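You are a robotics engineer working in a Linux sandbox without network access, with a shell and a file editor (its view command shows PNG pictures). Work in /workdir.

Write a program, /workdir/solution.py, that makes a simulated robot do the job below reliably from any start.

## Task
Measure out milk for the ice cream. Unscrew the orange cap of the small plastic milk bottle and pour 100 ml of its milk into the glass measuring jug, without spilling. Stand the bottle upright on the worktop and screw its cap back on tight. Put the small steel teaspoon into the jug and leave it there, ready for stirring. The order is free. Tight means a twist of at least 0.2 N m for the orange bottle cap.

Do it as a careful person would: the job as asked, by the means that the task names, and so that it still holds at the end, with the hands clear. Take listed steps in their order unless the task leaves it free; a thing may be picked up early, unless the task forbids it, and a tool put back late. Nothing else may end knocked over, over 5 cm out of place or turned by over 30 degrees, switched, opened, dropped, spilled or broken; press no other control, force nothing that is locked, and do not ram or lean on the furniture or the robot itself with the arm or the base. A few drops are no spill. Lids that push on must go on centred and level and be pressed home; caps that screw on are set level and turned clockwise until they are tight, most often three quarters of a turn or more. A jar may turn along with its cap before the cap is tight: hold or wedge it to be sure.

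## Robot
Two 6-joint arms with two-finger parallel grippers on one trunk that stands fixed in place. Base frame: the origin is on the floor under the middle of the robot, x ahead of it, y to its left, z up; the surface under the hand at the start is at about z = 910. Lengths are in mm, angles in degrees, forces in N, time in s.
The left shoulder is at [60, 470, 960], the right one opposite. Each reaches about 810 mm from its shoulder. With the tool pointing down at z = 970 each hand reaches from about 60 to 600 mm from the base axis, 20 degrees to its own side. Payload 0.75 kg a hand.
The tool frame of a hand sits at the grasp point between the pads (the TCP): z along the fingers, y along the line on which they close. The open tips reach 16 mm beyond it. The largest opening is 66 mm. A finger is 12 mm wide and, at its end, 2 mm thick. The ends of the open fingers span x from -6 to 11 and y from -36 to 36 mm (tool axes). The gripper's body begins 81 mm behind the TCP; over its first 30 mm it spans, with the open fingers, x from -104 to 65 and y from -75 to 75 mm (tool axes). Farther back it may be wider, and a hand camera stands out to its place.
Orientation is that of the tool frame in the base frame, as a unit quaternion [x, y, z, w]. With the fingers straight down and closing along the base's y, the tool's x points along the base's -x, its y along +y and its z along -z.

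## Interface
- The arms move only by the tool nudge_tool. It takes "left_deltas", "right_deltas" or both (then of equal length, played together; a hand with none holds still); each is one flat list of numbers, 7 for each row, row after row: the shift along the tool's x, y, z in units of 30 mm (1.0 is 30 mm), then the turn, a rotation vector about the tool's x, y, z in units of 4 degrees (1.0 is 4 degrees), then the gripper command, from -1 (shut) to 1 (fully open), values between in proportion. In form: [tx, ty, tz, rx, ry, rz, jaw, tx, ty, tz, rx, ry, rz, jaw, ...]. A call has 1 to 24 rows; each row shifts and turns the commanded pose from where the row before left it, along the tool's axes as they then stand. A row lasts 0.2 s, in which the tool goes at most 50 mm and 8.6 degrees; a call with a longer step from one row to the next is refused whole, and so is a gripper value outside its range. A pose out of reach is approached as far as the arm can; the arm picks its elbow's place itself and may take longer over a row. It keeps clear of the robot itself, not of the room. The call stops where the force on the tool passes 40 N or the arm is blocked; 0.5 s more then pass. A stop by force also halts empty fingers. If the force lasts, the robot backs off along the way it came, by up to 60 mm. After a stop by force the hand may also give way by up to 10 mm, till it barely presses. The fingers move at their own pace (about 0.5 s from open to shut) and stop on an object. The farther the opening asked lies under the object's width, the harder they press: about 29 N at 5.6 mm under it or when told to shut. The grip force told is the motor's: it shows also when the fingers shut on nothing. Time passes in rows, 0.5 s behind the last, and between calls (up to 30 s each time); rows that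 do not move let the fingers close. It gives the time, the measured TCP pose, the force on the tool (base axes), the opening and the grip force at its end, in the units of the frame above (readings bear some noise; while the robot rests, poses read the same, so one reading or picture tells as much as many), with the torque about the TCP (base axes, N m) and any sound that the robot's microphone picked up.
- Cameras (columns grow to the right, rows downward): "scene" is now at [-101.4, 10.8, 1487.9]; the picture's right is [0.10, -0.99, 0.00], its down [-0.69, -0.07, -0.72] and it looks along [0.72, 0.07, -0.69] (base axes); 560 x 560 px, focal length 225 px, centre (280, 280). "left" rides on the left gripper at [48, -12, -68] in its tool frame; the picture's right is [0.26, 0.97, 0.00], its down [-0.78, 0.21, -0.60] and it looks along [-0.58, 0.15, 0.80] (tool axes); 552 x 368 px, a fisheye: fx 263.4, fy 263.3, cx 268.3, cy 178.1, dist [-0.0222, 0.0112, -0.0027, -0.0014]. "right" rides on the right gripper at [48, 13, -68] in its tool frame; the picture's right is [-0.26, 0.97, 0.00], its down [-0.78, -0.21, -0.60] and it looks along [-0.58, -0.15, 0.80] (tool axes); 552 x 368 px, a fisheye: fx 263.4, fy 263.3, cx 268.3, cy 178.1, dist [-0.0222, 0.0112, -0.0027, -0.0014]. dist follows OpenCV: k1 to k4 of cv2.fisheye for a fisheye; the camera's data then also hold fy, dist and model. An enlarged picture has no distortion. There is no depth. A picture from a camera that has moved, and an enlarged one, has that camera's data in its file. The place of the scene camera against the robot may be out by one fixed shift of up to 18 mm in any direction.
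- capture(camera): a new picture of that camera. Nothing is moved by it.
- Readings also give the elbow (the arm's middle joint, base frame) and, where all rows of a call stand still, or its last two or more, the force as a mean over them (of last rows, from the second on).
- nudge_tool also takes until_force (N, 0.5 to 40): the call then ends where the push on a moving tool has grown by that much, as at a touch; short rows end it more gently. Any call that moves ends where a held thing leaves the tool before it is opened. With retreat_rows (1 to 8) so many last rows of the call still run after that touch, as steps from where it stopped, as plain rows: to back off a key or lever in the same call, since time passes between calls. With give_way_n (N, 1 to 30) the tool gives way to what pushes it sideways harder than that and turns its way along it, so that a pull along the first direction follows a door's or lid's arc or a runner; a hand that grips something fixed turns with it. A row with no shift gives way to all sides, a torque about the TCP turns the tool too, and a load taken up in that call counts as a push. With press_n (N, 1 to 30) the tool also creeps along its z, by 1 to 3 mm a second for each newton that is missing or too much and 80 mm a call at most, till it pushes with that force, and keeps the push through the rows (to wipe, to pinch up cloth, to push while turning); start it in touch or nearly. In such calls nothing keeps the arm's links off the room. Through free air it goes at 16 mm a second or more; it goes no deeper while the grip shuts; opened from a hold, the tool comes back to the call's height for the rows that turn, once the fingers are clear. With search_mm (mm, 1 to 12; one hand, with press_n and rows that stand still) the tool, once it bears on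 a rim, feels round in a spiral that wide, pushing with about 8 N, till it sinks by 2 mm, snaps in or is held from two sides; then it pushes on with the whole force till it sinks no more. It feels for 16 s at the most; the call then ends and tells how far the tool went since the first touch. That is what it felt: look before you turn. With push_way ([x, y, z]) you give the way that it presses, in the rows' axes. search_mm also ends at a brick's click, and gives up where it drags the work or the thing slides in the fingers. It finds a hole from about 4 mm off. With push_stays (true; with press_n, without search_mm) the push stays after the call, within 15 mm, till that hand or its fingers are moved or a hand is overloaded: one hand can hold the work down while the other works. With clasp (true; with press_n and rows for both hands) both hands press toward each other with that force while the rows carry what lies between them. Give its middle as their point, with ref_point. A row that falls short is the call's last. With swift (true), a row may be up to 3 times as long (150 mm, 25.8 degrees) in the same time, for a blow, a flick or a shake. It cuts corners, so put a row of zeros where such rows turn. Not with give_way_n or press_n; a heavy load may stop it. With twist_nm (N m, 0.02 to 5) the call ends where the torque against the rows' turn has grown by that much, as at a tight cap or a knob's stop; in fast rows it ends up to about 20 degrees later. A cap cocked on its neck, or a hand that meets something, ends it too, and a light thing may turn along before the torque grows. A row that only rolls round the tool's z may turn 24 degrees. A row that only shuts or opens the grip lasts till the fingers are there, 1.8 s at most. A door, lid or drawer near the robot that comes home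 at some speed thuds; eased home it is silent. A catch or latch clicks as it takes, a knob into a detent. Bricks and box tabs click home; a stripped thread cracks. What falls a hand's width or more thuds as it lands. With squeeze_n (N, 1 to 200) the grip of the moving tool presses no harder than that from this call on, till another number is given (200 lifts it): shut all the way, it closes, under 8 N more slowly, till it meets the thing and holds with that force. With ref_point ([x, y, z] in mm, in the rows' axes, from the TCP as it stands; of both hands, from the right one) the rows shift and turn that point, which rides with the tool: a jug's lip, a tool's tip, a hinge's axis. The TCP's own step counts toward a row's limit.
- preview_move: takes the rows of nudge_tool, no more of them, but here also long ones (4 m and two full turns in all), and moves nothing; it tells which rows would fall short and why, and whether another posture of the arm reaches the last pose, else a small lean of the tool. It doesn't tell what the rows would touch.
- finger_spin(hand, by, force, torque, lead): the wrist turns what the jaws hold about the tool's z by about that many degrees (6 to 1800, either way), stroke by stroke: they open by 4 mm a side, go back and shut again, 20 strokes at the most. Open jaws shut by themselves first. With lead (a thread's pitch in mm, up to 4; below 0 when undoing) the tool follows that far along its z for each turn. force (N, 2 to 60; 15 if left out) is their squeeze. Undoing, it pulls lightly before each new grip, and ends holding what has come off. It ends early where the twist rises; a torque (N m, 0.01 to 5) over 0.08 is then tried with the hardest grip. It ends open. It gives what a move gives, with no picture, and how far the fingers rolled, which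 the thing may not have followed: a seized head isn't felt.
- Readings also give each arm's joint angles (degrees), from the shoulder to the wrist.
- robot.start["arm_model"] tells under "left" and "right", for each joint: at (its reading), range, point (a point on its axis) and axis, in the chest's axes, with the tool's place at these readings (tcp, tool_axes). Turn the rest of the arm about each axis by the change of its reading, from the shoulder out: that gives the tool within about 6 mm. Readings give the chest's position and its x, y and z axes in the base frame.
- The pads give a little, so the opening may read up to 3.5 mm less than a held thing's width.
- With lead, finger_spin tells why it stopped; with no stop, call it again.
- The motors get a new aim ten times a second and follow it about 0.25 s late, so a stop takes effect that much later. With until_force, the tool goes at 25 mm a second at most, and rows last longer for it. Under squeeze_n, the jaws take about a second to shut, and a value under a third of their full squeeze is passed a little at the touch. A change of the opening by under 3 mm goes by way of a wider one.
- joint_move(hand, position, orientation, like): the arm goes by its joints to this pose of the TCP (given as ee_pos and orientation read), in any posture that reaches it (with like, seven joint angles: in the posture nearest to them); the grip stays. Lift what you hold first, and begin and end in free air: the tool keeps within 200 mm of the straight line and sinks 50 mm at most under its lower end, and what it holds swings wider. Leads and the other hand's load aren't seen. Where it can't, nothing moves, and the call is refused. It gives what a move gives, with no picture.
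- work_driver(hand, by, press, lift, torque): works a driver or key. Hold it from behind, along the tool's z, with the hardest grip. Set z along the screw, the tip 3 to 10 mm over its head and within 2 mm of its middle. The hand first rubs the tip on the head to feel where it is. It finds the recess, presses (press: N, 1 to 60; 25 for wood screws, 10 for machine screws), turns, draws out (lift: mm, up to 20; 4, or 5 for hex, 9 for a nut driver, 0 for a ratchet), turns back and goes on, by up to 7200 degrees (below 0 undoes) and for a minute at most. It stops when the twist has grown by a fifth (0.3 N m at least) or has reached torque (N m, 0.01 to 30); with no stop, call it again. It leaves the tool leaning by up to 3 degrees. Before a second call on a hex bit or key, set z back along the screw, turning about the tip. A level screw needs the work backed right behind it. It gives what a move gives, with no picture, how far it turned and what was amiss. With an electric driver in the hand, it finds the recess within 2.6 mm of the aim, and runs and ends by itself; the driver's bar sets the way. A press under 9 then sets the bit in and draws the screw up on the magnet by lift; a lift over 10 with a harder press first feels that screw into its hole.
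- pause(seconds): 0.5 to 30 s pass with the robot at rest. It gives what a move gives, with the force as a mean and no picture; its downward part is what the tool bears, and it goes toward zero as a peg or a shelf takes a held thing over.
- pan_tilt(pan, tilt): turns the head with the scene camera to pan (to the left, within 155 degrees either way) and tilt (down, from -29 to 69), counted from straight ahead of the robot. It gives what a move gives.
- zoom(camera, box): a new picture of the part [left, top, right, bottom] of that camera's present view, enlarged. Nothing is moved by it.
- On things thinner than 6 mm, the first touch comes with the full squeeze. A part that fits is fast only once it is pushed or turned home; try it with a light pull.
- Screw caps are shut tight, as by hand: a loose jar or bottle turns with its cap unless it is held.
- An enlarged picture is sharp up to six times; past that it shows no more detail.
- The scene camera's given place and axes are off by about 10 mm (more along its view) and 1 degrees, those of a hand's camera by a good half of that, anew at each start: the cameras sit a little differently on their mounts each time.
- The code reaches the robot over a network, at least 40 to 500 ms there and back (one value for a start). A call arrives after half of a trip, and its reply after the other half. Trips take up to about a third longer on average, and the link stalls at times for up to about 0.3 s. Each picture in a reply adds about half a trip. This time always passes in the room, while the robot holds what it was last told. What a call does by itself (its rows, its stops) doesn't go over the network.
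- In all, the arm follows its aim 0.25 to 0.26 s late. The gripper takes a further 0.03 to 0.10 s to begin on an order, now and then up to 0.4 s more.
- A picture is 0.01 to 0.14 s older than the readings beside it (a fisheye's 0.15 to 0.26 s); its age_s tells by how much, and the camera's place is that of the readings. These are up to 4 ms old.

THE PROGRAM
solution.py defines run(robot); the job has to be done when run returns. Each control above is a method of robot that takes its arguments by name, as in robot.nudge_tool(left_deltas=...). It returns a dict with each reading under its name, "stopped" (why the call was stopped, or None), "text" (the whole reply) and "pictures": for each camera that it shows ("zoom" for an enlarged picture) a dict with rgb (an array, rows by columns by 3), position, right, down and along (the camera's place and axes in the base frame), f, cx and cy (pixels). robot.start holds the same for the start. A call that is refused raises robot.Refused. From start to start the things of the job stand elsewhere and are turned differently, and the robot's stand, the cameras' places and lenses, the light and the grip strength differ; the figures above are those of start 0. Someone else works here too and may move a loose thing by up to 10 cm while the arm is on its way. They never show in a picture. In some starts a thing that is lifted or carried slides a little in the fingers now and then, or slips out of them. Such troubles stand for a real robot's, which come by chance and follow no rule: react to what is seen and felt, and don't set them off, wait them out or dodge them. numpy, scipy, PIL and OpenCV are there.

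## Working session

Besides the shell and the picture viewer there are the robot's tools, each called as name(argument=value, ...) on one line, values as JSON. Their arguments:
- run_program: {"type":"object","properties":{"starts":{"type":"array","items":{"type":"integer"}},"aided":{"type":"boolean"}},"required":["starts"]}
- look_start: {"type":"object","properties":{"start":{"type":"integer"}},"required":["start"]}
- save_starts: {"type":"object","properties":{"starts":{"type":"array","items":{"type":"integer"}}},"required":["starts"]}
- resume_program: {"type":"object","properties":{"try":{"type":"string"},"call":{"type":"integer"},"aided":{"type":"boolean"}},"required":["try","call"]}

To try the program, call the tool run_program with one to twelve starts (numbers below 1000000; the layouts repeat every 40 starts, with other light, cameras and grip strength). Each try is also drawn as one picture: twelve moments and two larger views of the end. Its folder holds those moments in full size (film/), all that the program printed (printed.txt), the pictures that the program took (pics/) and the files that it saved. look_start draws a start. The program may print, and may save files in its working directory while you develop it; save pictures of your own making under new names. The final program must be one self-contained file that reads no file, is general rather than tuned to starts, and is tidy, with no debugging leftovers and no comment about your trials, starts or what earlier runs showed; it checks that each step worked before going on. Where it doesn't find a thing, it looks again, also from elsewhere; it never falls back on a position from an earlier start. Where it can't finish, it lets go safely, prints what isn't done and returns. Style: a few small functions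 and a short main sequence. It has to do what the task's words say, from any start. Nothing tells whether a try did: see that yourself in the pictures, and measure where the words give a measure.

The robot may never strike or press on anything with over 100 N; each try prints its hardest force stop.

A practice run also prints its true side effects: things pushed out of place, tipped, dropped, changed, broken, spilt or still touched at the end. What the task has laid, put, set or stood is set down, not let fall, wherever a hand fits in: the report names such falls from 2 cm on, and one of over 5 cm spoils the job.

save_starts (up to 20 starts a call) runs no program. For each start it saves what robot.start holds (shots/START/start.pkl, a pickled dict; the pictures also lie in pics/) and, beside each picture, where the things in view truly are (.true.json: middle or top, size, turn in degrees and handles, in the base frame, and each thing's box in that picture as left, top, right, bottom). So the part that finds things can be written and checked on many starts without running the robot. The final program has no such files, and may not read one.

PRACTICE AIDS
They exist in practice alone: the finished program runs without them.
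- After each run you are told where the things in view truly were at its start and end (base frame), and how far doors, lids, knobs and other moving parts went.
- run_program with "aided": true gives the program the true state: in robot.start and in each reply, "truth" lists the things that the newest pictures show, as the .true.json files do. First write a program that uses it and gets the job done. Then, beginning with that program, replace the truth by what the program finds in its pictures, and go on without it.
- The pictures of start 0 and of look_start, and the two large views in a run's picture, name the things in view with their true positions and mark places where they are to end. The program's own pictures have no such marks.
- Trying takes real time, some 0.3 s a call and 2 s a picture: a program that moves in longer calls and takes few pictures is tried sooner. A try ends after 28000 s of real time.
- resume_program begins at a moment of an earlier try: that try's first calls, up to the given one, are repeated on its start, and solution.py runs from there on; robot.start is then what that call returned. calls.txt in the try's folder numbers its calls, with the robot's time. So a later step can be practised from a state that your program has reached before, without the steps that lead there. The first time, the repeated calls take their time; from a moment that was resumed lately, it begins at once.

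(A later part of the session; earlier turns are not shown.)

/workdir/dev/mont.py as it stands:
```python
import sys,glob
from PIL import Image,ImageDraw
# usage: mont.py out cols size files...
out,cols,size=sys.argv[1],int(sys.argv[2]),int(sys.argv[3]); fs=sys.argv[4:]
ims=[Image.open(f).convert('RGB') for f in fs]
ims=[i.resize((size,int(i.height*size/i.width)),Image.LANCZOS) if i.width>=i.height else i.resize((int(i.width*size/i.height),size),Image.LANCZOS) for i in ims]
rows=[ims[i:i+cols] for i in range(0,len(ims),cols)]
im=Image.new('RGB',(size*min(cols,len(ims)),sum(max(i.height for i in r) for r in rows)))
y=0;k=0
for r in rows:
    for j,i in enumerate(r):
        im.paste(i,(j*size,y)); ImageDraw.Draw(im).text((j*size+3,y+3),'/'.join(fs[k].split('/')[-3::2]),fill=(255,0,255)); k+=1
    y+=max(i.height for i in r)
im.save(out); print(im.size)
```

```bash
cd /workdir; cat dev/b.sh; ls dev
```

```text
#!/bin/bash
# b.sh [verbose] [test.py] [state.pkl]   (no args: final build)
cd /workdir
cat src/*.py > solution.py
if [ -n "$1" ]; then echo "VERBOSE=$1" >> solution.py; cat dev/hooks.py >> solution.py; fi
if [ -n "$3" ]; then echo "import base64; STATE=pickle.loads(base64.b64decode('$(base64 -w0 $3)'))" >> solution.py; fi
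if [ -n "$2" ]; then cat $2 >> solution.py; fi
python3 -m py_compile solution.py
b.sh
base.py
bot.py
cal.py
cal2.py
capbias.py
capstat.py
capt.py
common.py
core.py
dry.py
dry_extra.py
ds.py
final_v1.py
final_v2.py
fing.py
fing2.py
hand.py
hooks.py
lastjug.py
lib.py
mcrop.py
milk.py
mk.sh
mm.py
mnt.py
mock.py
mont.py
mset.py
pool.py
reach.py
rows.py
s011.pkl
show.sh
sp1.py
sp2.py
sp3.py
sp4.py
sub.py
t1.py
t10.py
t11.py
t12.py
t2.py
t3.py
t4.py
t5.py
t6.py
t7.py
t8.py
t9.py
u1.py
u2.py
u3.py
u4.py
u5.py
v1.py
v2.py
v3.py
v4.py
v5.py
v6.py
vis.py
w1.py
w2.py
x1.py
x2.py
x3.py
x4.py
x5.py
```

```bash
cd /workdir && cmp solution.py dev/final_v2.py && echo same; R=runs/072_start30044/pics; python3 dev/mont.py /tmp/m.png 4 400 $R/003_zoom.png $R/005_zoom.png $R/019_left.png $R/025_left.png $R/047_zoom.png $R/048_zoom.png $R/049_zoom.png $R/055_left.png $R/088_zoom.png $R/089_zoom.png $R/090_zoom.png $R/096_left.png; ls runs/072_start30260/pics | grep png | tail -n +75 | tr '\n' ' '
```

```text
same
(1600, 1200)
242_right.png 248_zoom.png 249_right.png 255_zoom.png 259_right.png 269_right.png 270_zoom.png 273_left.png 274_zoom.png 277_left.png 279_zoom.png 282_left.png 283_zoom.png 288_left.png 289_zoom.png 292_left.png 293_zoom.png 296_left.png 297_zoom.png 303_left.png 304_zoom.png 307_left.png 308_zoom.png 311_left.png 312_zoom.png 315_left.png 316_zoom.png 322_left.png 323_zoom.png 326_left.png 327_zoom.png 338_left.png 339_zoom.png 342_left.png 343_zoom.png 346_left.png 347_zoom.png 351_left.png 352_zoom.png 355_left.png 356_zoom.png 360_left.png 361_zoom.png 372_left.png 373_zoom.png 376_left.png 377_zoom.png 380_left.png 381_zoom.png 392_left.png 393_zoom.png 397_left.png 398_zoom.png 401_left.png 402_zoom.png 405_left.png 406_zoom.png 409_left.png 410_zoom.png 421_left.png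 422_zoom.png 425_left.png 426_zoom.png 437_left.png 438_zoom.png 441_left.png 442_zoom.png 446_left.png 447_zoom.png 457_left.png 458_zoom.png 462_left.png 463_zoom.png 468_left.png 469_zoom.png 472_left.png 473_zoom.png 476_left.png 477_zoom.png 480_left.png 481_zoom.png 492_left.png 493_zoom.png 503_left.png 504_zoom.png 507_left.png 508_zoom.png 519_left.png 520_zoom.png 523_left.png 524_zoom.png 527_left.png 528_zoom.png 539_left.png 540_zoom.png 543_left.png 544_zoom.png 547_left.png 548_zoom.png 559_left.png 560_zoom.png 564_left.png 565_zoom.png 569_left.png 570_zoom.png 573_left.png 574_zoom.png 577_left.png 578_zoom.png 589_left.png 590_zoom.png 593_left.png 594_zoom.png 604_left.png 605_zoom.png 608_left.png 609_zoom.png 613_left.png 614_zoom.png 617_left.png 618_zoom.png 621_left.png 622_zoom.png 632_left.png 633_zoom.png 636_left.png 637_zoom.png 640_left.png 641_zoom.png 646_left.png 647_zoom.png 651_left.png 652_zoom.png 656_left.png 657_zoom.png 660_left.png 661_zoom.png 664_left.png 665_zoom.png 668_left.png 669_zoom.png 674_left.png 675_zoom.png 678_left.png 679_zoom.png 684_left.png 685_zoom.png 688_left.png 689_zoom.png 692_left.png 693_zoom.png 696_left.png 697_zoom.png 703_left.png 704_zoom.png 707_left.png 708_zoom.png 713_left.png 714_zoom.png 717_left.png 718_zoom.png 721_left.png 722_zoom.png 725_left.png 726_zoom.png 731_left.png 732_zoom.png 735_left.png 736_zoom.png 739_left.png 740_zoom.png 745_left.png 746_zoom.png 749_left.png 750_zoom.png 754_left.png 755_zoom.png 760_left.png 761_zoom.png 764_left.png 765_zoom.png 770_left.png 771_zoom.png 774_left.png 775_zoom.png 778_left.png 779_zoom.png 789_left.png 790_zoom.png 793_left.png 795_zoom.png 798_left.png 799_zoom.png 809_left.png 810_zoom.png 814_left.png 815_zoom.png 819_left.png 820_zoom.png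 824_left.png 825_zoom.png 829_left.png 830_zoom.png 834_left.png 835_zoom.png 838_left.png 839_zoom.png 
```

View /tmp/m.png

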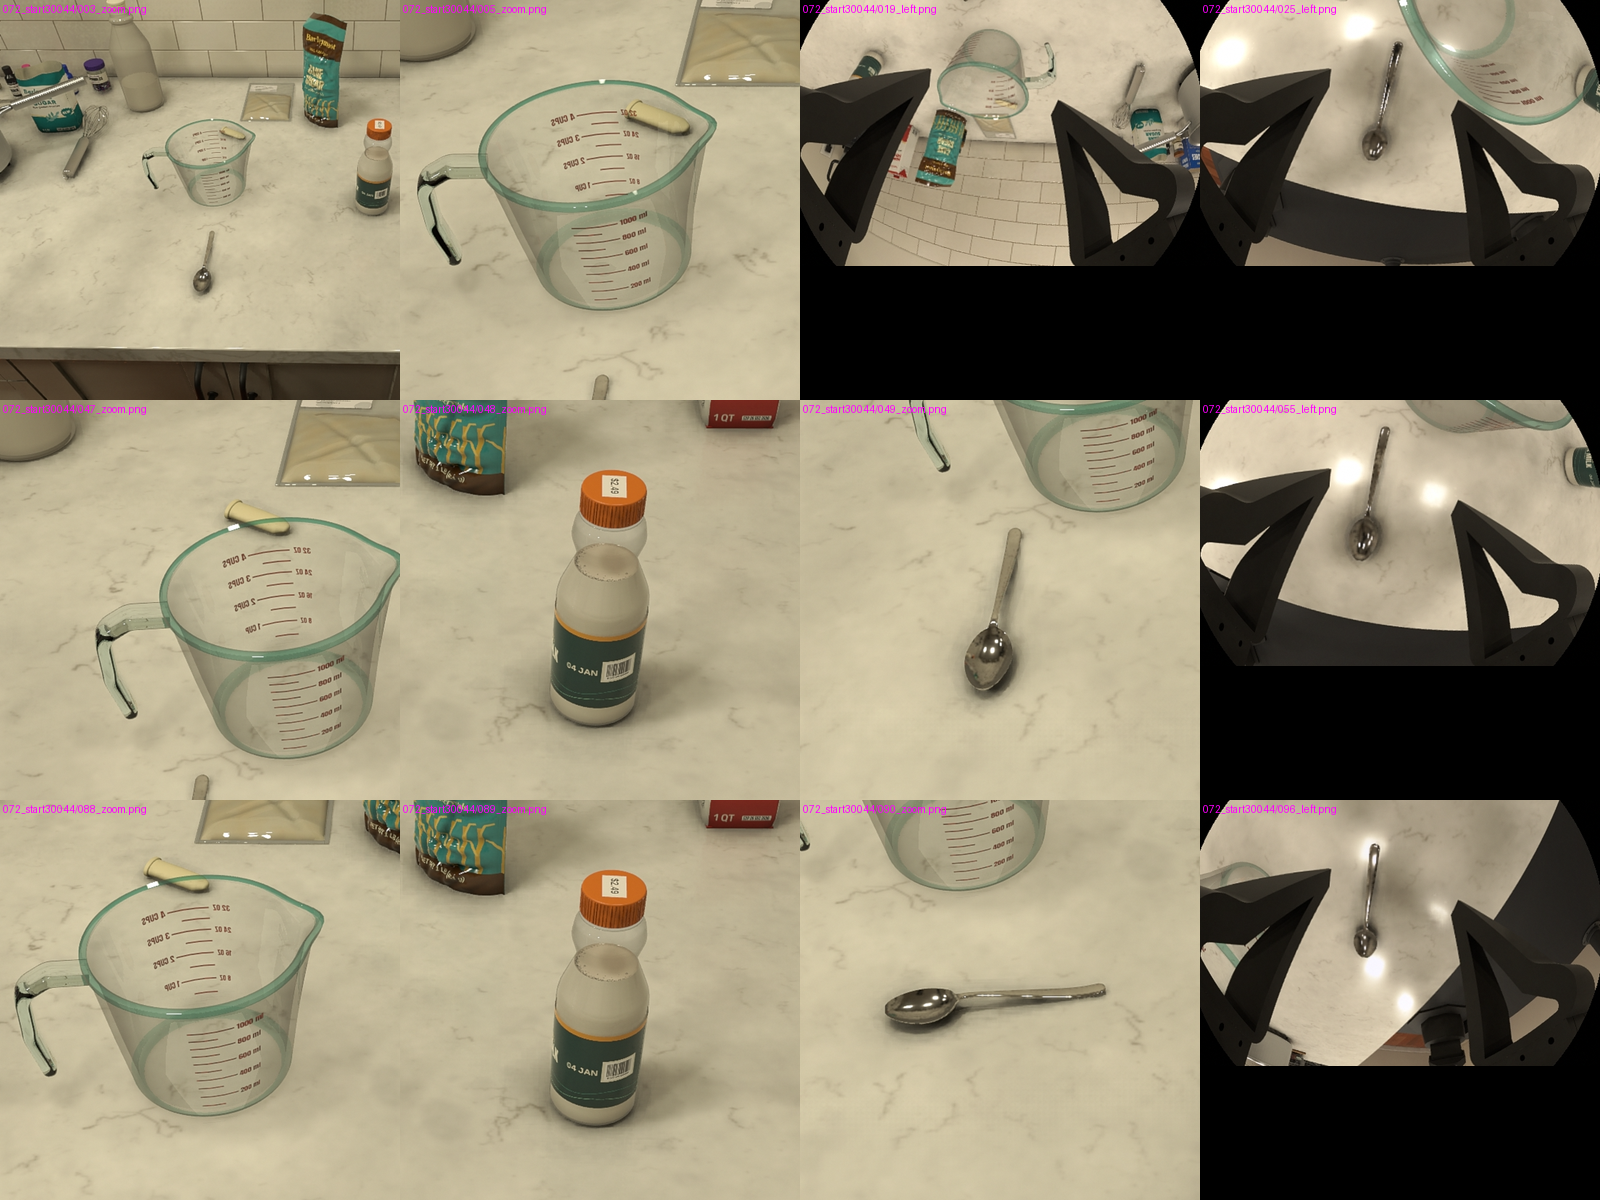

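```bash
cd /workdir && R=runs/072_start30260/pics; python3 dev/mont.py /tmp/m.png 3 552 $R/259_right.png $R/269_right.png $R/273_left.png $R/277_left.png $R/296_left.png $R/326_left.png $R/338_left.png $R/372_left.png $R/457_left.png; python3 dev/mont.py /tmp/m2.png 3 552 $R/274_zoom.png $R/279_zoom.png $R/297_zoom.png $R/327_zoom.png $R/339_zoom.png $R/361_zoom.png; cat runs/072_start30260/printed.txt; ls runs/072_start30260/film
```

```text
(1656, 1104)
(1656, 1104)
Trying again, as the bottle slid in the fingers.
The jug holds 102 ml.
Trying again, as the bottle's neck was not seen.
Trying again, as the bottle's neck was not seen.
Trying again, as the bottle's neck was not seen.
Trying again, as the bottle's neck was not seen.
Trying again, as the bottle's neck was not seen.
Trying again, as the bottle's neck was not found.
Giving up, as the bottle's neck was not seen.
Not done: screw the cap back on.
00_0s.png
01_35s.png
02_85s.png
03_122s.png
04_192s.png
05_269s.png
06_415s.png
07_574s.png
08_711s.png
09_836s.png
10_1030s.png
11_1182s.png
```

View /tmp/m.png

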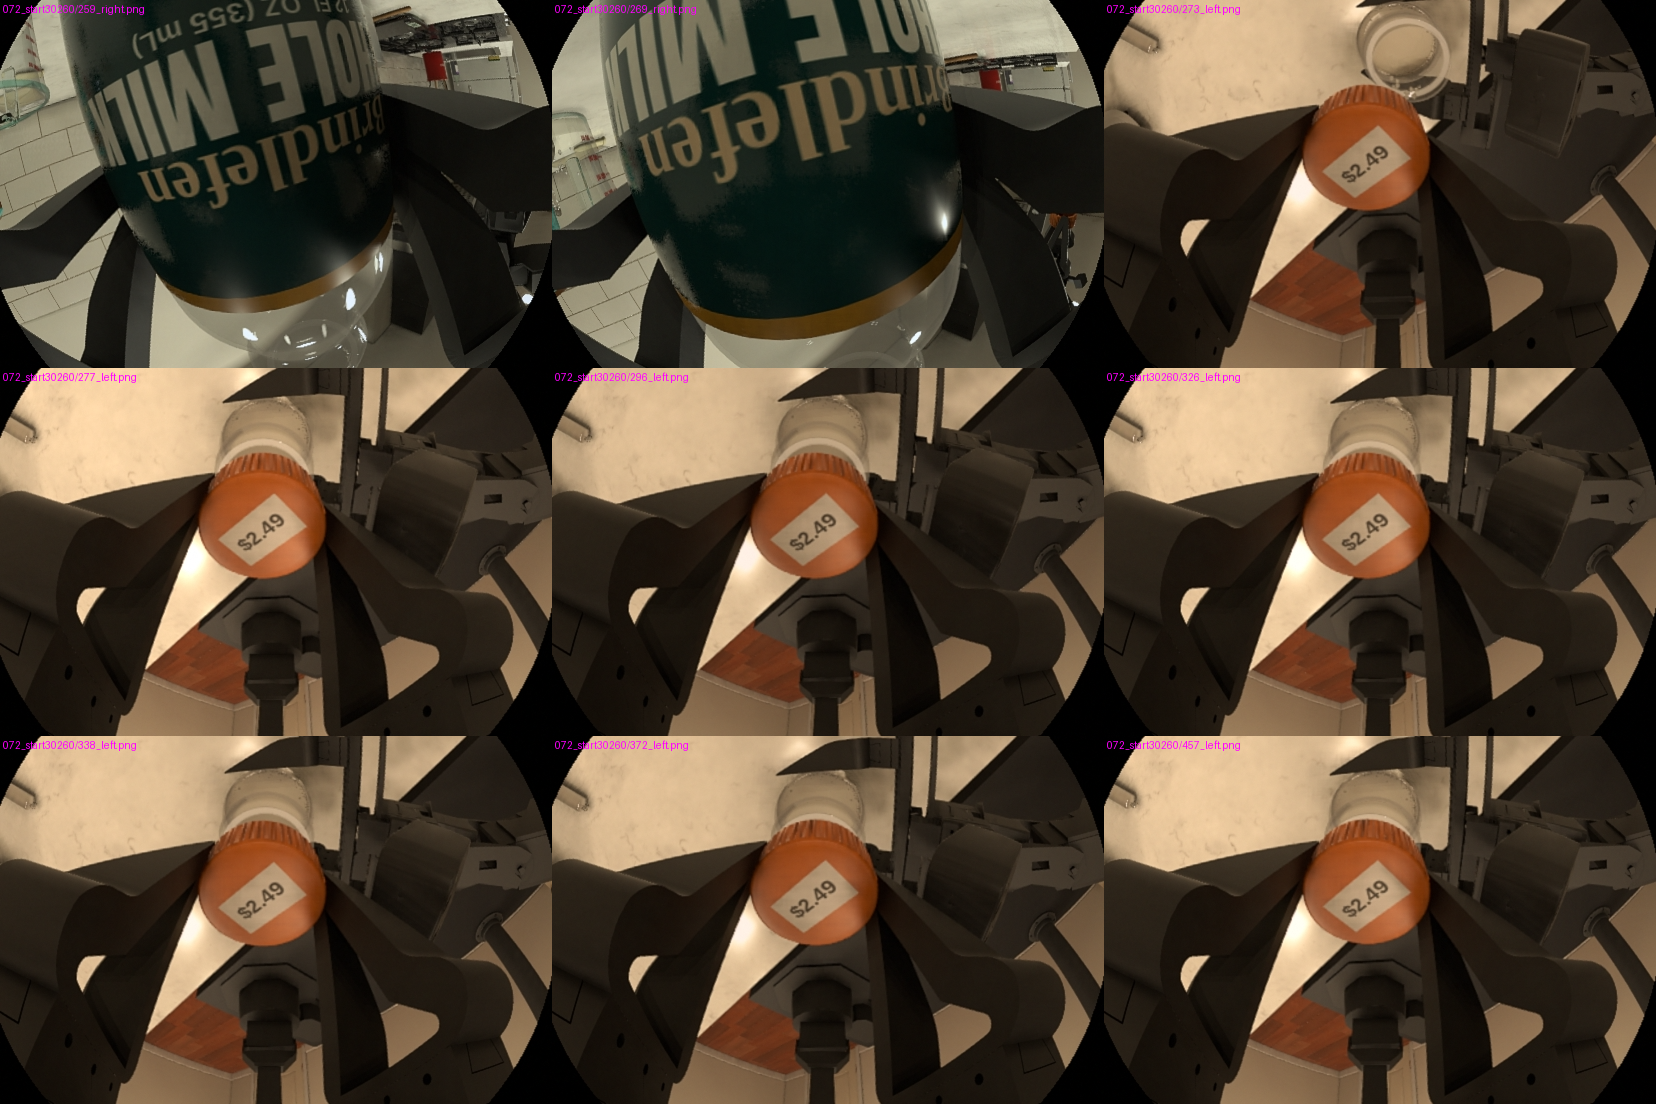

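View /tmp/m2.png

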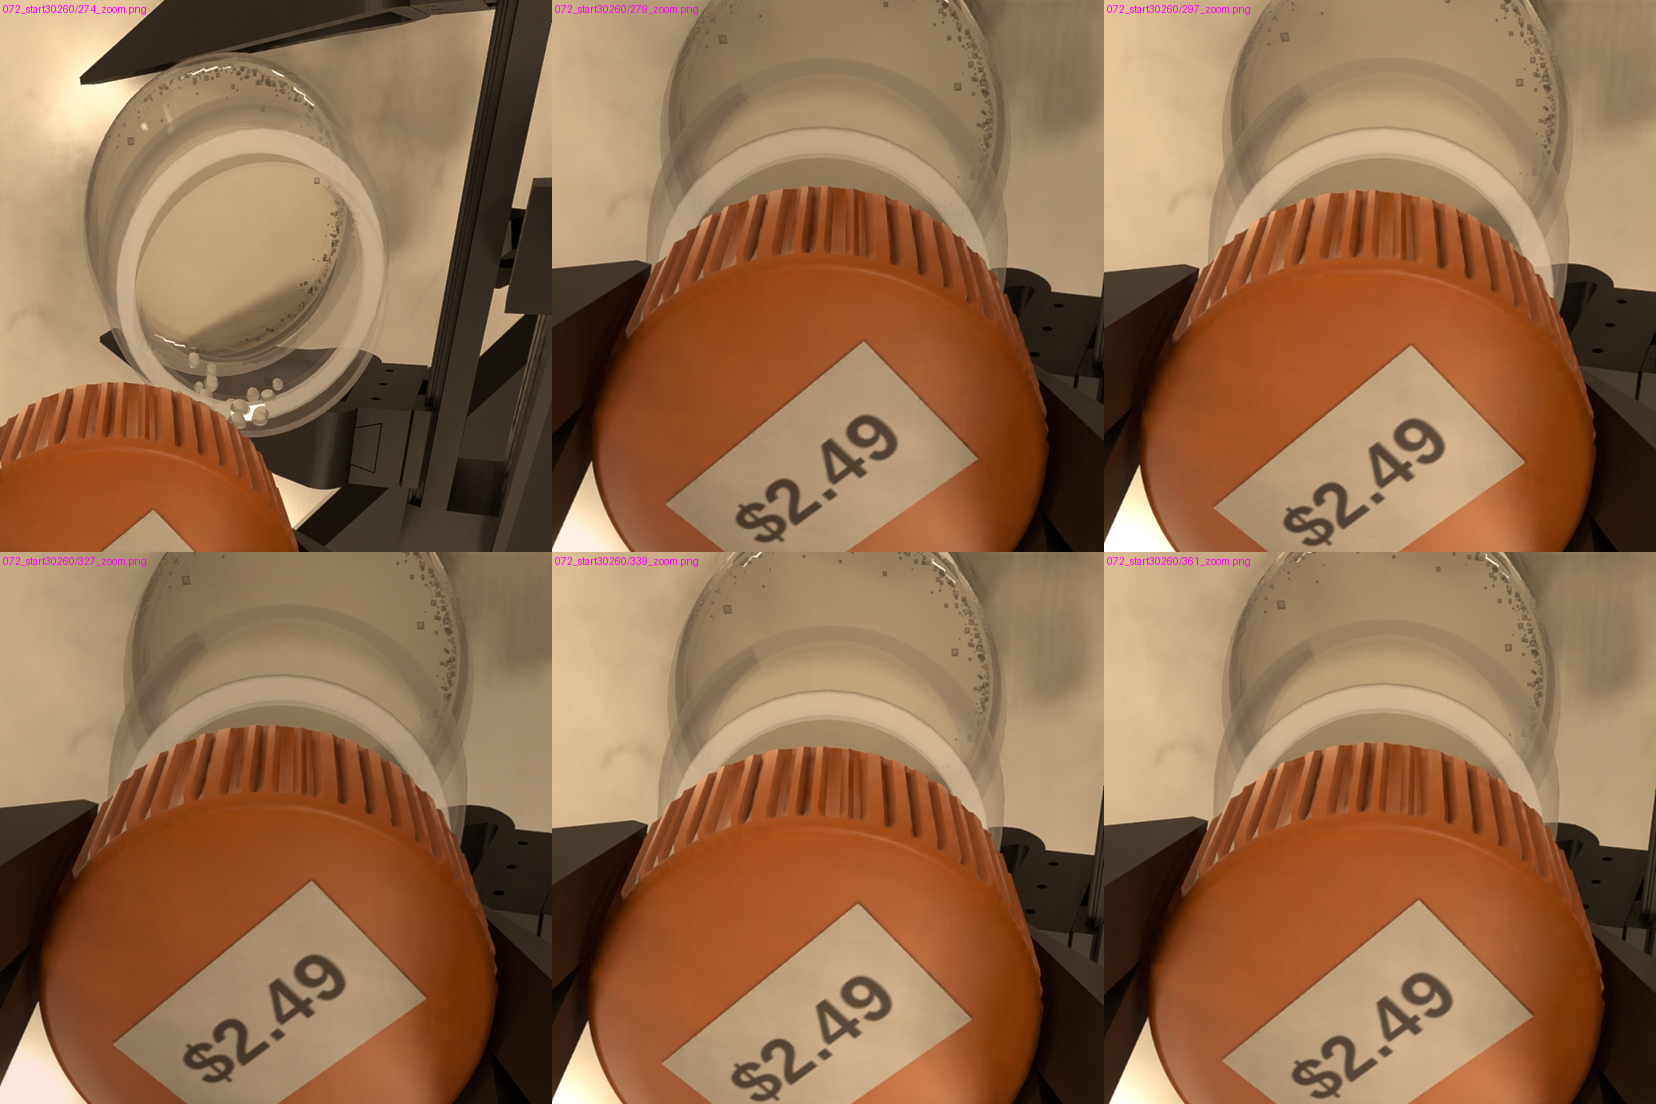

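```bash
cd /workdir && cat src/b_view.py src/c_shapes.py
```

```text
# ---------------------------------------------------------------- pictures

Edge = namedtuple("Edge", "channel least points inward")


class View:
    """A picture with its camera, split into channels that do not depend on the light."""

    def __init__(self, picture, camera=None):
        axes = np.column_stack([picture["right"], picture["down"], picture["along"]])
        self.camera = camera or Pose(picture["position"], Rotation.from_matrix(axes).as_matrix())
        self.rgb, self.f = picture["rgb"], picture["f"]
        self.centre = np.array([picture["cx"], picture["cy"]])
        self.lens = [*picture["dist"][::-1], 1] if picture.get("model") == "fisheye" else None
        r, g, b = np.moveaxis(np.log(cv2.GaussianBlur(self.rgb.astype(np.float32), (0, 0), 0.7) + 8), 2, 0)
        dark, orange, green = (c - np.median(c[r >= np.median(r)]) for c in (-(r + g + b) / 3, r - b, g - r))
        self.channels = {"dark": dark, "bright": -dark, "orange": orange, "green": green, "cap": np.tanh(orange),
                         "white": -dark / 3 - orange, "label": 0.7 * np.tanh((dark / 2 + green) / 0.7)}

    def project(self, points):
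        d = self.camera.inv @ points
        if self.lens is None:
            return self.centre + self.f * d[..., :2] / np.maximum(d[..., 2:], 1)
        angle = np.arctan2(np.linalg.norm(d[..., :2], axis=-1, keepdims=True), d[..., 2:])
        return self.centre + self.f * unit(d[..., :2] + 1e-9) * angle * np.polyval(self.lens, angle ** 2)

    def rays(self, pixels):
        a = (pixels - self.centre) / self.f + 1e-9
        radius = np.linalg.norm(a, axis=-1, keepdims=True)
        angle = np.arctan(radius) if self.lens is None else radius / np.polyval(self.lens, radius ** 2)
        return np.concatenate([unit(a) * np.sin(angle), np.cos(angle)], -1) @ self.camera.R.T

    def sample(self, channel, pixels):
        return ndimage.map_coordinates(self.channels[channel], [pixels[..., 1] - 0.5, pixels[..., 0] - 0.5],
                                       order=1, cval=np.nan)


def across(view, pose, edge, offsets):
    """An edge's pixels, their inward normals, and the channel's values at offsets along those."""
    pixels = view.project(pose @ edge.points)
    normals = unit(np.gradient(pixels, axis=0) + 1e-9)[:, ::-1] * [1, -1]
    normals *= np.sign(np.sum(normals * (view.project(pose @ (edge.points + edge.inward)) - pixels), 1))[:, None]
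    return pixels, normals, view.sample(edge.channel, pixels[:, None] + offsets[:, None] * normals[:, None])


def contrast(view, pose, edges, offset=1.5):
    """How clearly the edges show just there, from -1 to 1."""
    rises = [np.diff(across(view, pose, edge, np.array([-offset, offset]))[2]) / (3 * edge.least) for edge in edges]
    return np.tanh(np.nan_to_num(np.concatenate(rises))).mean()


def sweep(view, shape, poses, offset=1.5):
    """Of some poses the one at which a shape shows most clearly."""
    return max(poses, key=lambda pose: contrast(view, pose, shape(pose.inv @ view.camera.p), offset))


def trace(view, pose, edge, reach):
    """The strongest step near each point of an edge: its pixel, the normal, and whether it is clear."""
    offsets = np.arange(-reach - 2, reach + 2.1, 0.5)
    pixels, normals, values = across(view, pose, edge, offsets)
    rises = np.nan_to_num(ndimage.correlate1d(values, np.array([-1, -1, -1, 0, 1, 1, 1]) / 3, axis=1))
    best = np.argmax((rises * (1 - 0.4 * (offsets / reach) ** 2))[:, 4:-4], 1) + 4
    a, b, c = (rises[np.arange(len(best)), best + k] for k in (-1, 0, 1))
    offset = offsets[best] + np.clip((c - a) / np.maximum(2 * b - a - c, 1e-6), -2, 2) / 4
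    return pixels + offset[:, None] * normals, normals, b > edge.least


def fit(view, shape, guess, spread, reaches=(20, 12, 6, 3, 2, 2), pivot=0):
    """Move a shape from `guess` onto the picture's edges, by about `spread` along and about its axes at height `pivot`.

    Gives its pose and the share of its outline that was seen there.
    """
    def place(u):
        return guess.moved(Z * pivot).moved(*np.reshape(u * spread, (2, 3))).moved(-Z * pivot)

    def miss(u):
        return np.sum((view.project(place(u) @ points) - found) * normals, 1)[clear]

    u = np.zeros(6)
    for reach in reaches:
        edges = shape(place(u).inv @ view.camera.p)
        points = np.concatenate([edge.points for edge in edges])
        found, normals, clear = map(np.concatenate, zip(*(trace(view, place(u), edge, reach) for edge in edges)))
        error = miss(u)
        slope = np.array([miss(u + d) - error for d in np.eye(6) / 100]).T * 100
        step = np.zeros(6)
        for _ in range(8):
            weighted = slope.T / (max(reach / 4, 0.5) ** 2 + (error + slope @ step) ** 2)
            step = -np.linalg.solve(weighted @ slope + np.eye(6), weighted @ error + u)
        u = u + step
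    shown = np.isfinite(view.sample("dark", view.project(place(u) @ points))).sum()
    return place(u), np.sum(np.abs(miss(u)) < 1.2) / max(shown, 0.8 * len(points))


def best_fit(fits):
    return max(fits, key=lambda pair: pair[1])


def shifted(pose, within, step):
    """A pose at each place of a level grid around it."""
    line = np.arange(-within, within + step / 2, step)
    return [pose + [x, y, 0] for x, y in product(line, line)]


def zoom(robot, camera, view, place, half):
    """An enlarged picture round a place in a camera's present view, `half` pixels to each side."""
    column, row = np.clip(view.project(place), half, np.array(view.rgb.shape[1::-1]) - half).astype(int).tolist()
    box = [column - half, row - half, column + half, row + half]
    return View(robot.zoom(camera=camera, box=box)["pictures"]["zoom"], view.camera)


# ---------------------------------------------------------------- outlines, in each thing's own frame

WAIST, NECK, CAP_MIDDLE, BOTTLE_TOP, JUG_TOP = 140, 164, 175, 184, 116
FINGER_EDGES = (((14.4, 49.7, -18), (8.2, 37.1, 12), 14, -X),
                ((6, 33, 16.3), (0, 33, 16.3), 6, -Z),
                ((-3.5, 33.4, 12), (-18.6, 37.5, -30), 16, X))
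SPOON_PROFILE = np.array([[0, 2.5, 3], [3, 4.4, 3], [18, 4.7, 3], [55, 3.3, 8], [85, 2, 13.5], [93, 2.5, 12],
                          [97, 8, 11.5], [104, 12.6, 11], [115, 14.5, 10.5], [126, 12.8, 10], [135, 8.5, 9.5],
                          [140, 3.5, 9]])


def arc(eye, r, z, angles):
    """Points round the z axis; angle 0 faces the eye."""
    a = np.radians(angles + heading(eye))
    return np.column_stack(np.broadcast_arrays(r * np.cos(a), r * np.sin(a), z))


def towards_axis(points):
    return -unit(points * [1, 1, 0])


def band(eye, channel, least, r, low, high):
    """The two sides, the near lower edge and the near upper edge of a band round the z axis."""
    graze = np.degrees(np.arccos(min(r / np.hypot(*eye[:2]), 1)))
    sides = [arc(eye, r, np.linspace(low + 3, high - 3, int(high - low) // 4), a) for a in (graze, -graze)]
    front = np.linspace(13 - graze, graze - 13, 15)
    return [Edge(channel, least, side, towards_axis(side)) for side in sides] + [
        Edge(channel, least, arc(eye, r, low, front), Z), Edge(channel, least, arc(eye, r, high, front), -Z)]


def cap_shape(eye):
    edges = band(eye, "cap", 0.2, 20.4, 166, BOTTLE_TOP)
    if eye[2] > BOTTLE_TOP:
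        back = arc(eye, 19.9, BOTTLE_TOP, np.linspace(95, 265, 15))
        edges[3] = Edge("cap", 0.2, back, towards_axis(back))
    return edges


def bottle_shape(eye):
    ring = Edge("orange", 0.12, arc(eye, 31.2, 86, np.linspace(-60, 60, 15)), -Z)
    return band(eye, "label", 0.12, 31.2, 19.5, 81.7) + [ring] + cap_shape(eye)


def held_bottle_shape(eye):
    """The sides of the label, as far as the fingers leave them free, and the orange ring above it."""
    sides = band(eye, "dark", 0.1, 31.2, 19, 60)[:2]
    return sides + [Edge("orange", 0.12, arc(eye, 31.2, z, np.linspace(-60, 60, 25)), inward)
                    for z, inward in ((81.7, Z), (86, -Z))]


def held_cap_shape(eye):
    near, far = arc(eye, 20.4, 166, np.arange(-50, 51, 4)), arc(eye, 19.9, BOTTLE_TOP, np.arange(122, 239, 4))
    return [Edge("cap", 0.12, near, Z), Edge("cap", 0.12, far, towards_axis(far))]


def neck_shape(eye, span=180):
    """The white flange under the thread."""
    outer, inner = (arc(eye, r, NECK, np.linspace(-span, span, 50)) for r in (20.7, 17.7))
    return [Edge("white", 0.02, outer, towards_axis(outer)), Edge("white", 0.02, inner, -towards_axis(inner))]


def half_neck_shape(eye):
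    return neck_shape(eye, 72)


def jug_rim(eye, r, z, angles):
    """Like `arc`, with the spout at +x."""
    from_spout = (angles + heading(eye) + 180) % 360 - 180
    return arc(eye, r + 11.7 * np.exp(-(from_spout / 14) ** 2), z, angles)


def jug_bore(z):
    return 52.5 + 0.157 * z


def jug_shape(eye):
    inner = jug_rim(eye, 71.6, 114.9, np.arange(-180, 180, 6))
    far, near = jug_rim(eye, 75.7, 115.3, np.arange(102, 259, 6)), jug_rim(eye, 75.5, 110.3, np.arange(-78, 79, 6))
    return [Edge("green", 0.04, inner, -towards_axis(inner)), Edge("green", 0.04, far, towards_axis(far)),
            Edge("green", 0.04, near, towards_axis(near)),
            Edge("green", 0.02, arc(eye, 54.7, 2, np.linspace(-55, 55, 25)), Z),
            Edge("green", 0.015, arc(eye, 58.3, 7.4, np.linspace(115, 245, 25)), -Z)]


def spoon_side(sign):
    """The spoon's origin lies under the end of its handle, and +x points to the bowl."""
    x = np.r_[0:92:4, 93:141:2.6]
    return np.column_stack([x, sign * np.interp(x, *SPOON_PROFILE.T[:2]), np.interp(x, *SPOON_PROFILE.T[::2])])


def spoon_shape(eye):
    ends = [np.linspace([x, -2, z], [x, 2, z], 5) for x, _, z in SPOON_PROFILE[[0, -1]]]
    return [Edge("dark", 0.06, spoon_side(sign), -sign * Y) for sign in (1, -1)] + [
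        Edge("dark", 0.06, ends[0], X), Edge("dark", 0.06, ends[1], -X)]


def finger_shape(eye):
    return [Edge("dark", 0.3, np.linspace(a, b, count) * [1, sign, 1], inward)
            for a, b, count, inward in FINGER_EDGES for sign in (1, -1)]


# ---------------------------------------------------------------- finding things

def top_view(view, channel, height, near, within, step=2):
    """A channel redrawn as if seen from straight above, and the place that each of its cells shows."""
    line = np.arange(-within, within + 1, step)
    places = np.stack(np.broadcast_arrays(near[0] + line, near[1] + line[:, None], WORKTOP + height), -1)
    return np.nan_to_num(view.sample(channel, view.project(places)), nan=2).astype(np.float32), places


def matches(image, places, parts, around, yaws, least):
    """Scores and standing poses, best first, at which a top view is high along each part and low around them."""
    middle = around.mean(0) * [1, 1, 0]

    def mean(points, yaw):
        columns, rows = np.int32(np.round((points - middle) @ turn(Z * yaw).T / 2) + 55).T[:2]
        kernel = np.zeros((111, 111), np.float32)
        kernel[rows, columns] = 1
        return cv2.filter2D(image, -1, kernel / kernel.sum(), borderType=cv2.BORDER_REPLICATE)

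    scores = np.array([np.min([mean(part, yaw) for part in parts], 0) - 1.5 * mean(around, yaw) for yaw in yaws])
    best = scores.max(0)
    peaks = np.argwhere((best == ndimage.maximum_filter(best, 25)) & (best > least))
    return [(best[i, j], standing(places[i, j], yaws[scores[:, i, j].argmax()]).moved(-middle))
            for i, j in sorted(peaks, key=lambda at: -best[tuple(at)])[:3]]


def spoon_guesses(view, near, within):
    dark, places = top_view(view, "dark", 8, near, within)
    worktop = cv2.morphologyEx(cv2.medianBlur(dark, 5), cv2.MORPH_OPEN, np.ones((21, 21)))
    spots = np.clip(np.abs(dark - worktop) * 3 - 0.3, 0, 1)
    spots[worktop > 0.9] = 0.5
    bowl = arc(X, 9, 0, np.arange(0, 360, 15)) * [1.6, 1, 0] + X * 116
    around = np.concatenate([spoon_side(sign) * [1.2, 1, 1] + [-14, 14 * sign, 0] for sign in (1, -1)])
    parts = np.linspace(8 * X, 50 * X), np.linspace(50 * X, 92 * X), bowl
    return matches(cv2.GaussianBlur(spots, (0, 0), 0.8), places, parts, around, range(0, 360, 6), 0.4)


def jug_guesses(view, near, within):
    green, places = top_view(view, "green", JUG_TOP - 3, near, within)
    lines = np.clip(cv2.morphologyEx(green, cv2.MORPH_TOPHAT, np.ones((9, 9))) * 5, 0, 1)
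    inside, rim, outside = (arc(X, r, 0, np.arange(0, 360, 3)) for r in (63, 73.6, 84))
    for score, guess in matches(cv2.GaussianBlur(lines, (0, 0), 1), places, [rim], np.r_[inside, outside], [0], 0.15):
        pose = fit(view, jug_shape, guess, (20, 20, 20, 1, 1, 0.01), (20, 12, 6, 3))[0]
        yield score, sweep(view, jug_shape, [pose.moved(angles=Z * yaw) for yaw in range(0, 360, 4)])


def bottle_guesses(view, near, within):
    """Orange blobs, each as far off as a cap of that apparent width would be."""
    orange, green = view.channels["orange"], view.channels["green"]
    blobs, count = ndimage.label(ndimage.binary_closing((orange > 0.75) & (green < -0.38) & (orange + green > 0.15)))
    sizes = np.bincount(blobs.ravel())[1:]
    for index in np.argsort(-sizes)[:min(8, np.sum(sizes > 25))]:
        rays = view.rays(np.argwhere(blobs == index + 1)[:, ::-1] + 0.5)
        middle = unit(rays.max(0) + rays.min(0))
        cap = view.camera.p + middle * 41 / (np.ptp(rays @ unit(np.cross(middle, Z))) + 0.5 / view.f)
        if gap(cap, near) < within:
            for lean in (0 * X, 4 * X, -4 * X, 4 * Y, -4 * Y):
                yield 0.7, Pose(cap, turn(lean)).moved(-Z * CAP_MIDDLE)


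Thing = namedtuple("Thing", "name shape guesses spread middle enough")
SPOON = Thing("teaspoon", spoon_shape, spoon_guesses, (10, 8, 4, 0.3, 0.3, 6), (70, 0, 7), 0.55)
JUG = Thing("jug", jug_shape, jug_guesses, (20, 20, 20, 3, 3, 8), (0, 0, 60), 0.42)
BOTTLE = Thing("bottle", bottle_shape, bottle_guesses, (20, 20, 20, 4, 4, 1), (0, 0, 90), 0.57)


def track(view, thing, guess):
    """A thing's pose close to a guess, and the share of its outline that was seen."""
    return best_fit(fit(view, thing.shape, guess, thing.spread, reaches)
                    for reaches in ((20, 12, 6, 3, 2, 2), (8, 5, 3, 2)))


def find(view, thing, near, within):
    """How well a thing shows within that distance of the pose where it is expected (0 to 1), and its pose."""
    best, unmoved = (0, None), [] if thing is SPOON else [(2 * thing.enough - 0.44, near)]
    for score, guess in chain(unmoved, thing.guesses(view, near @ thing.middle, within)):
        pose, share = track(view, thing, guess)
        if (score + share) / 2 > best[0] and abs(pose.p[2] - WORKTOP) < 60 and pose.R[2, 2] > 0.97:
            best = (score + share) / 2, pose
        if best[0] > 0.75:
            break
    return best


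class Head:
    """The scene camera. Its tilt and height are corrected by the jug, which stands upright on the worktop."""

    def __init__(self, robot):
        self.robot = robot
        robot.pan_tilt(pan=0, tilt=42)
        self.wide = View(robot.capture(camera="scene")["pictures"]["scene"])
        jug, camera = self.locate(JUG), self.wide.camera
        if jug:
            level = turn(np.degrees(np.cross(jug.R[:, 2], Z)))
            self.wide.camera = Pose([*camera.p[:2], WORKTOP - (level @ (jug.p - camera.p))[2]], level @ camera.R)

    def zoom(self, place, half=47):
        return zoom(self.robot, "scene", self.wide, place, half)

    def inspect(self, thing, near):
        return find(self.zoom(near @ thing.middle), thing, near, 120)

    def study_jug(self, near):
        """An enlarged picture of the jug, and the jug's pose in it."""
        view = self.zoom(near @ JUG.middle)
        quality, jug = find(view, JUG, near, 120)
        if quality < JUG.enough:
            raise Failed("the jug was not seen")
        return view, jug

    def locate(self, thing, near=None):
        """A thing's pose, or None. It is looked for at `near` first, then all over the worktop."""
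        quality, pose = self.inspect(thing, near) if near else (0, None)
        if quality < thing.enough:
            guesses = [guess for tile in np.array([[500, 210, 950], [500, -210, 950]])
                       for guess in thing.guesses(self.zoom(tile, int(self.wide.f * 0.45)), tile, 290)]
            tried = []
            for _, guess in sorted(guesses, key=lambda pair: -pair[0]):
                if quality < 0.7 and len(tried) < 4 and all(gap(guess.p, place) > 30 for place in tried):
                    tried.append(guess.p)
                    quality, pose = max((quality, pose), self.inspect(thing, guess), key=lambda pair: pair[0])
        return pose if quality >= thing.enough else None

    def grounded(self, pose):
        """A pose with its distance taken from where the line of sight meets the worktop."""
        ray = pose.p - self.wide.camera.p
        return standing(pose.p + ray * (WORKTOP - pose.p[2]) / ray[2], heading(pose.R[:, 0]))
```

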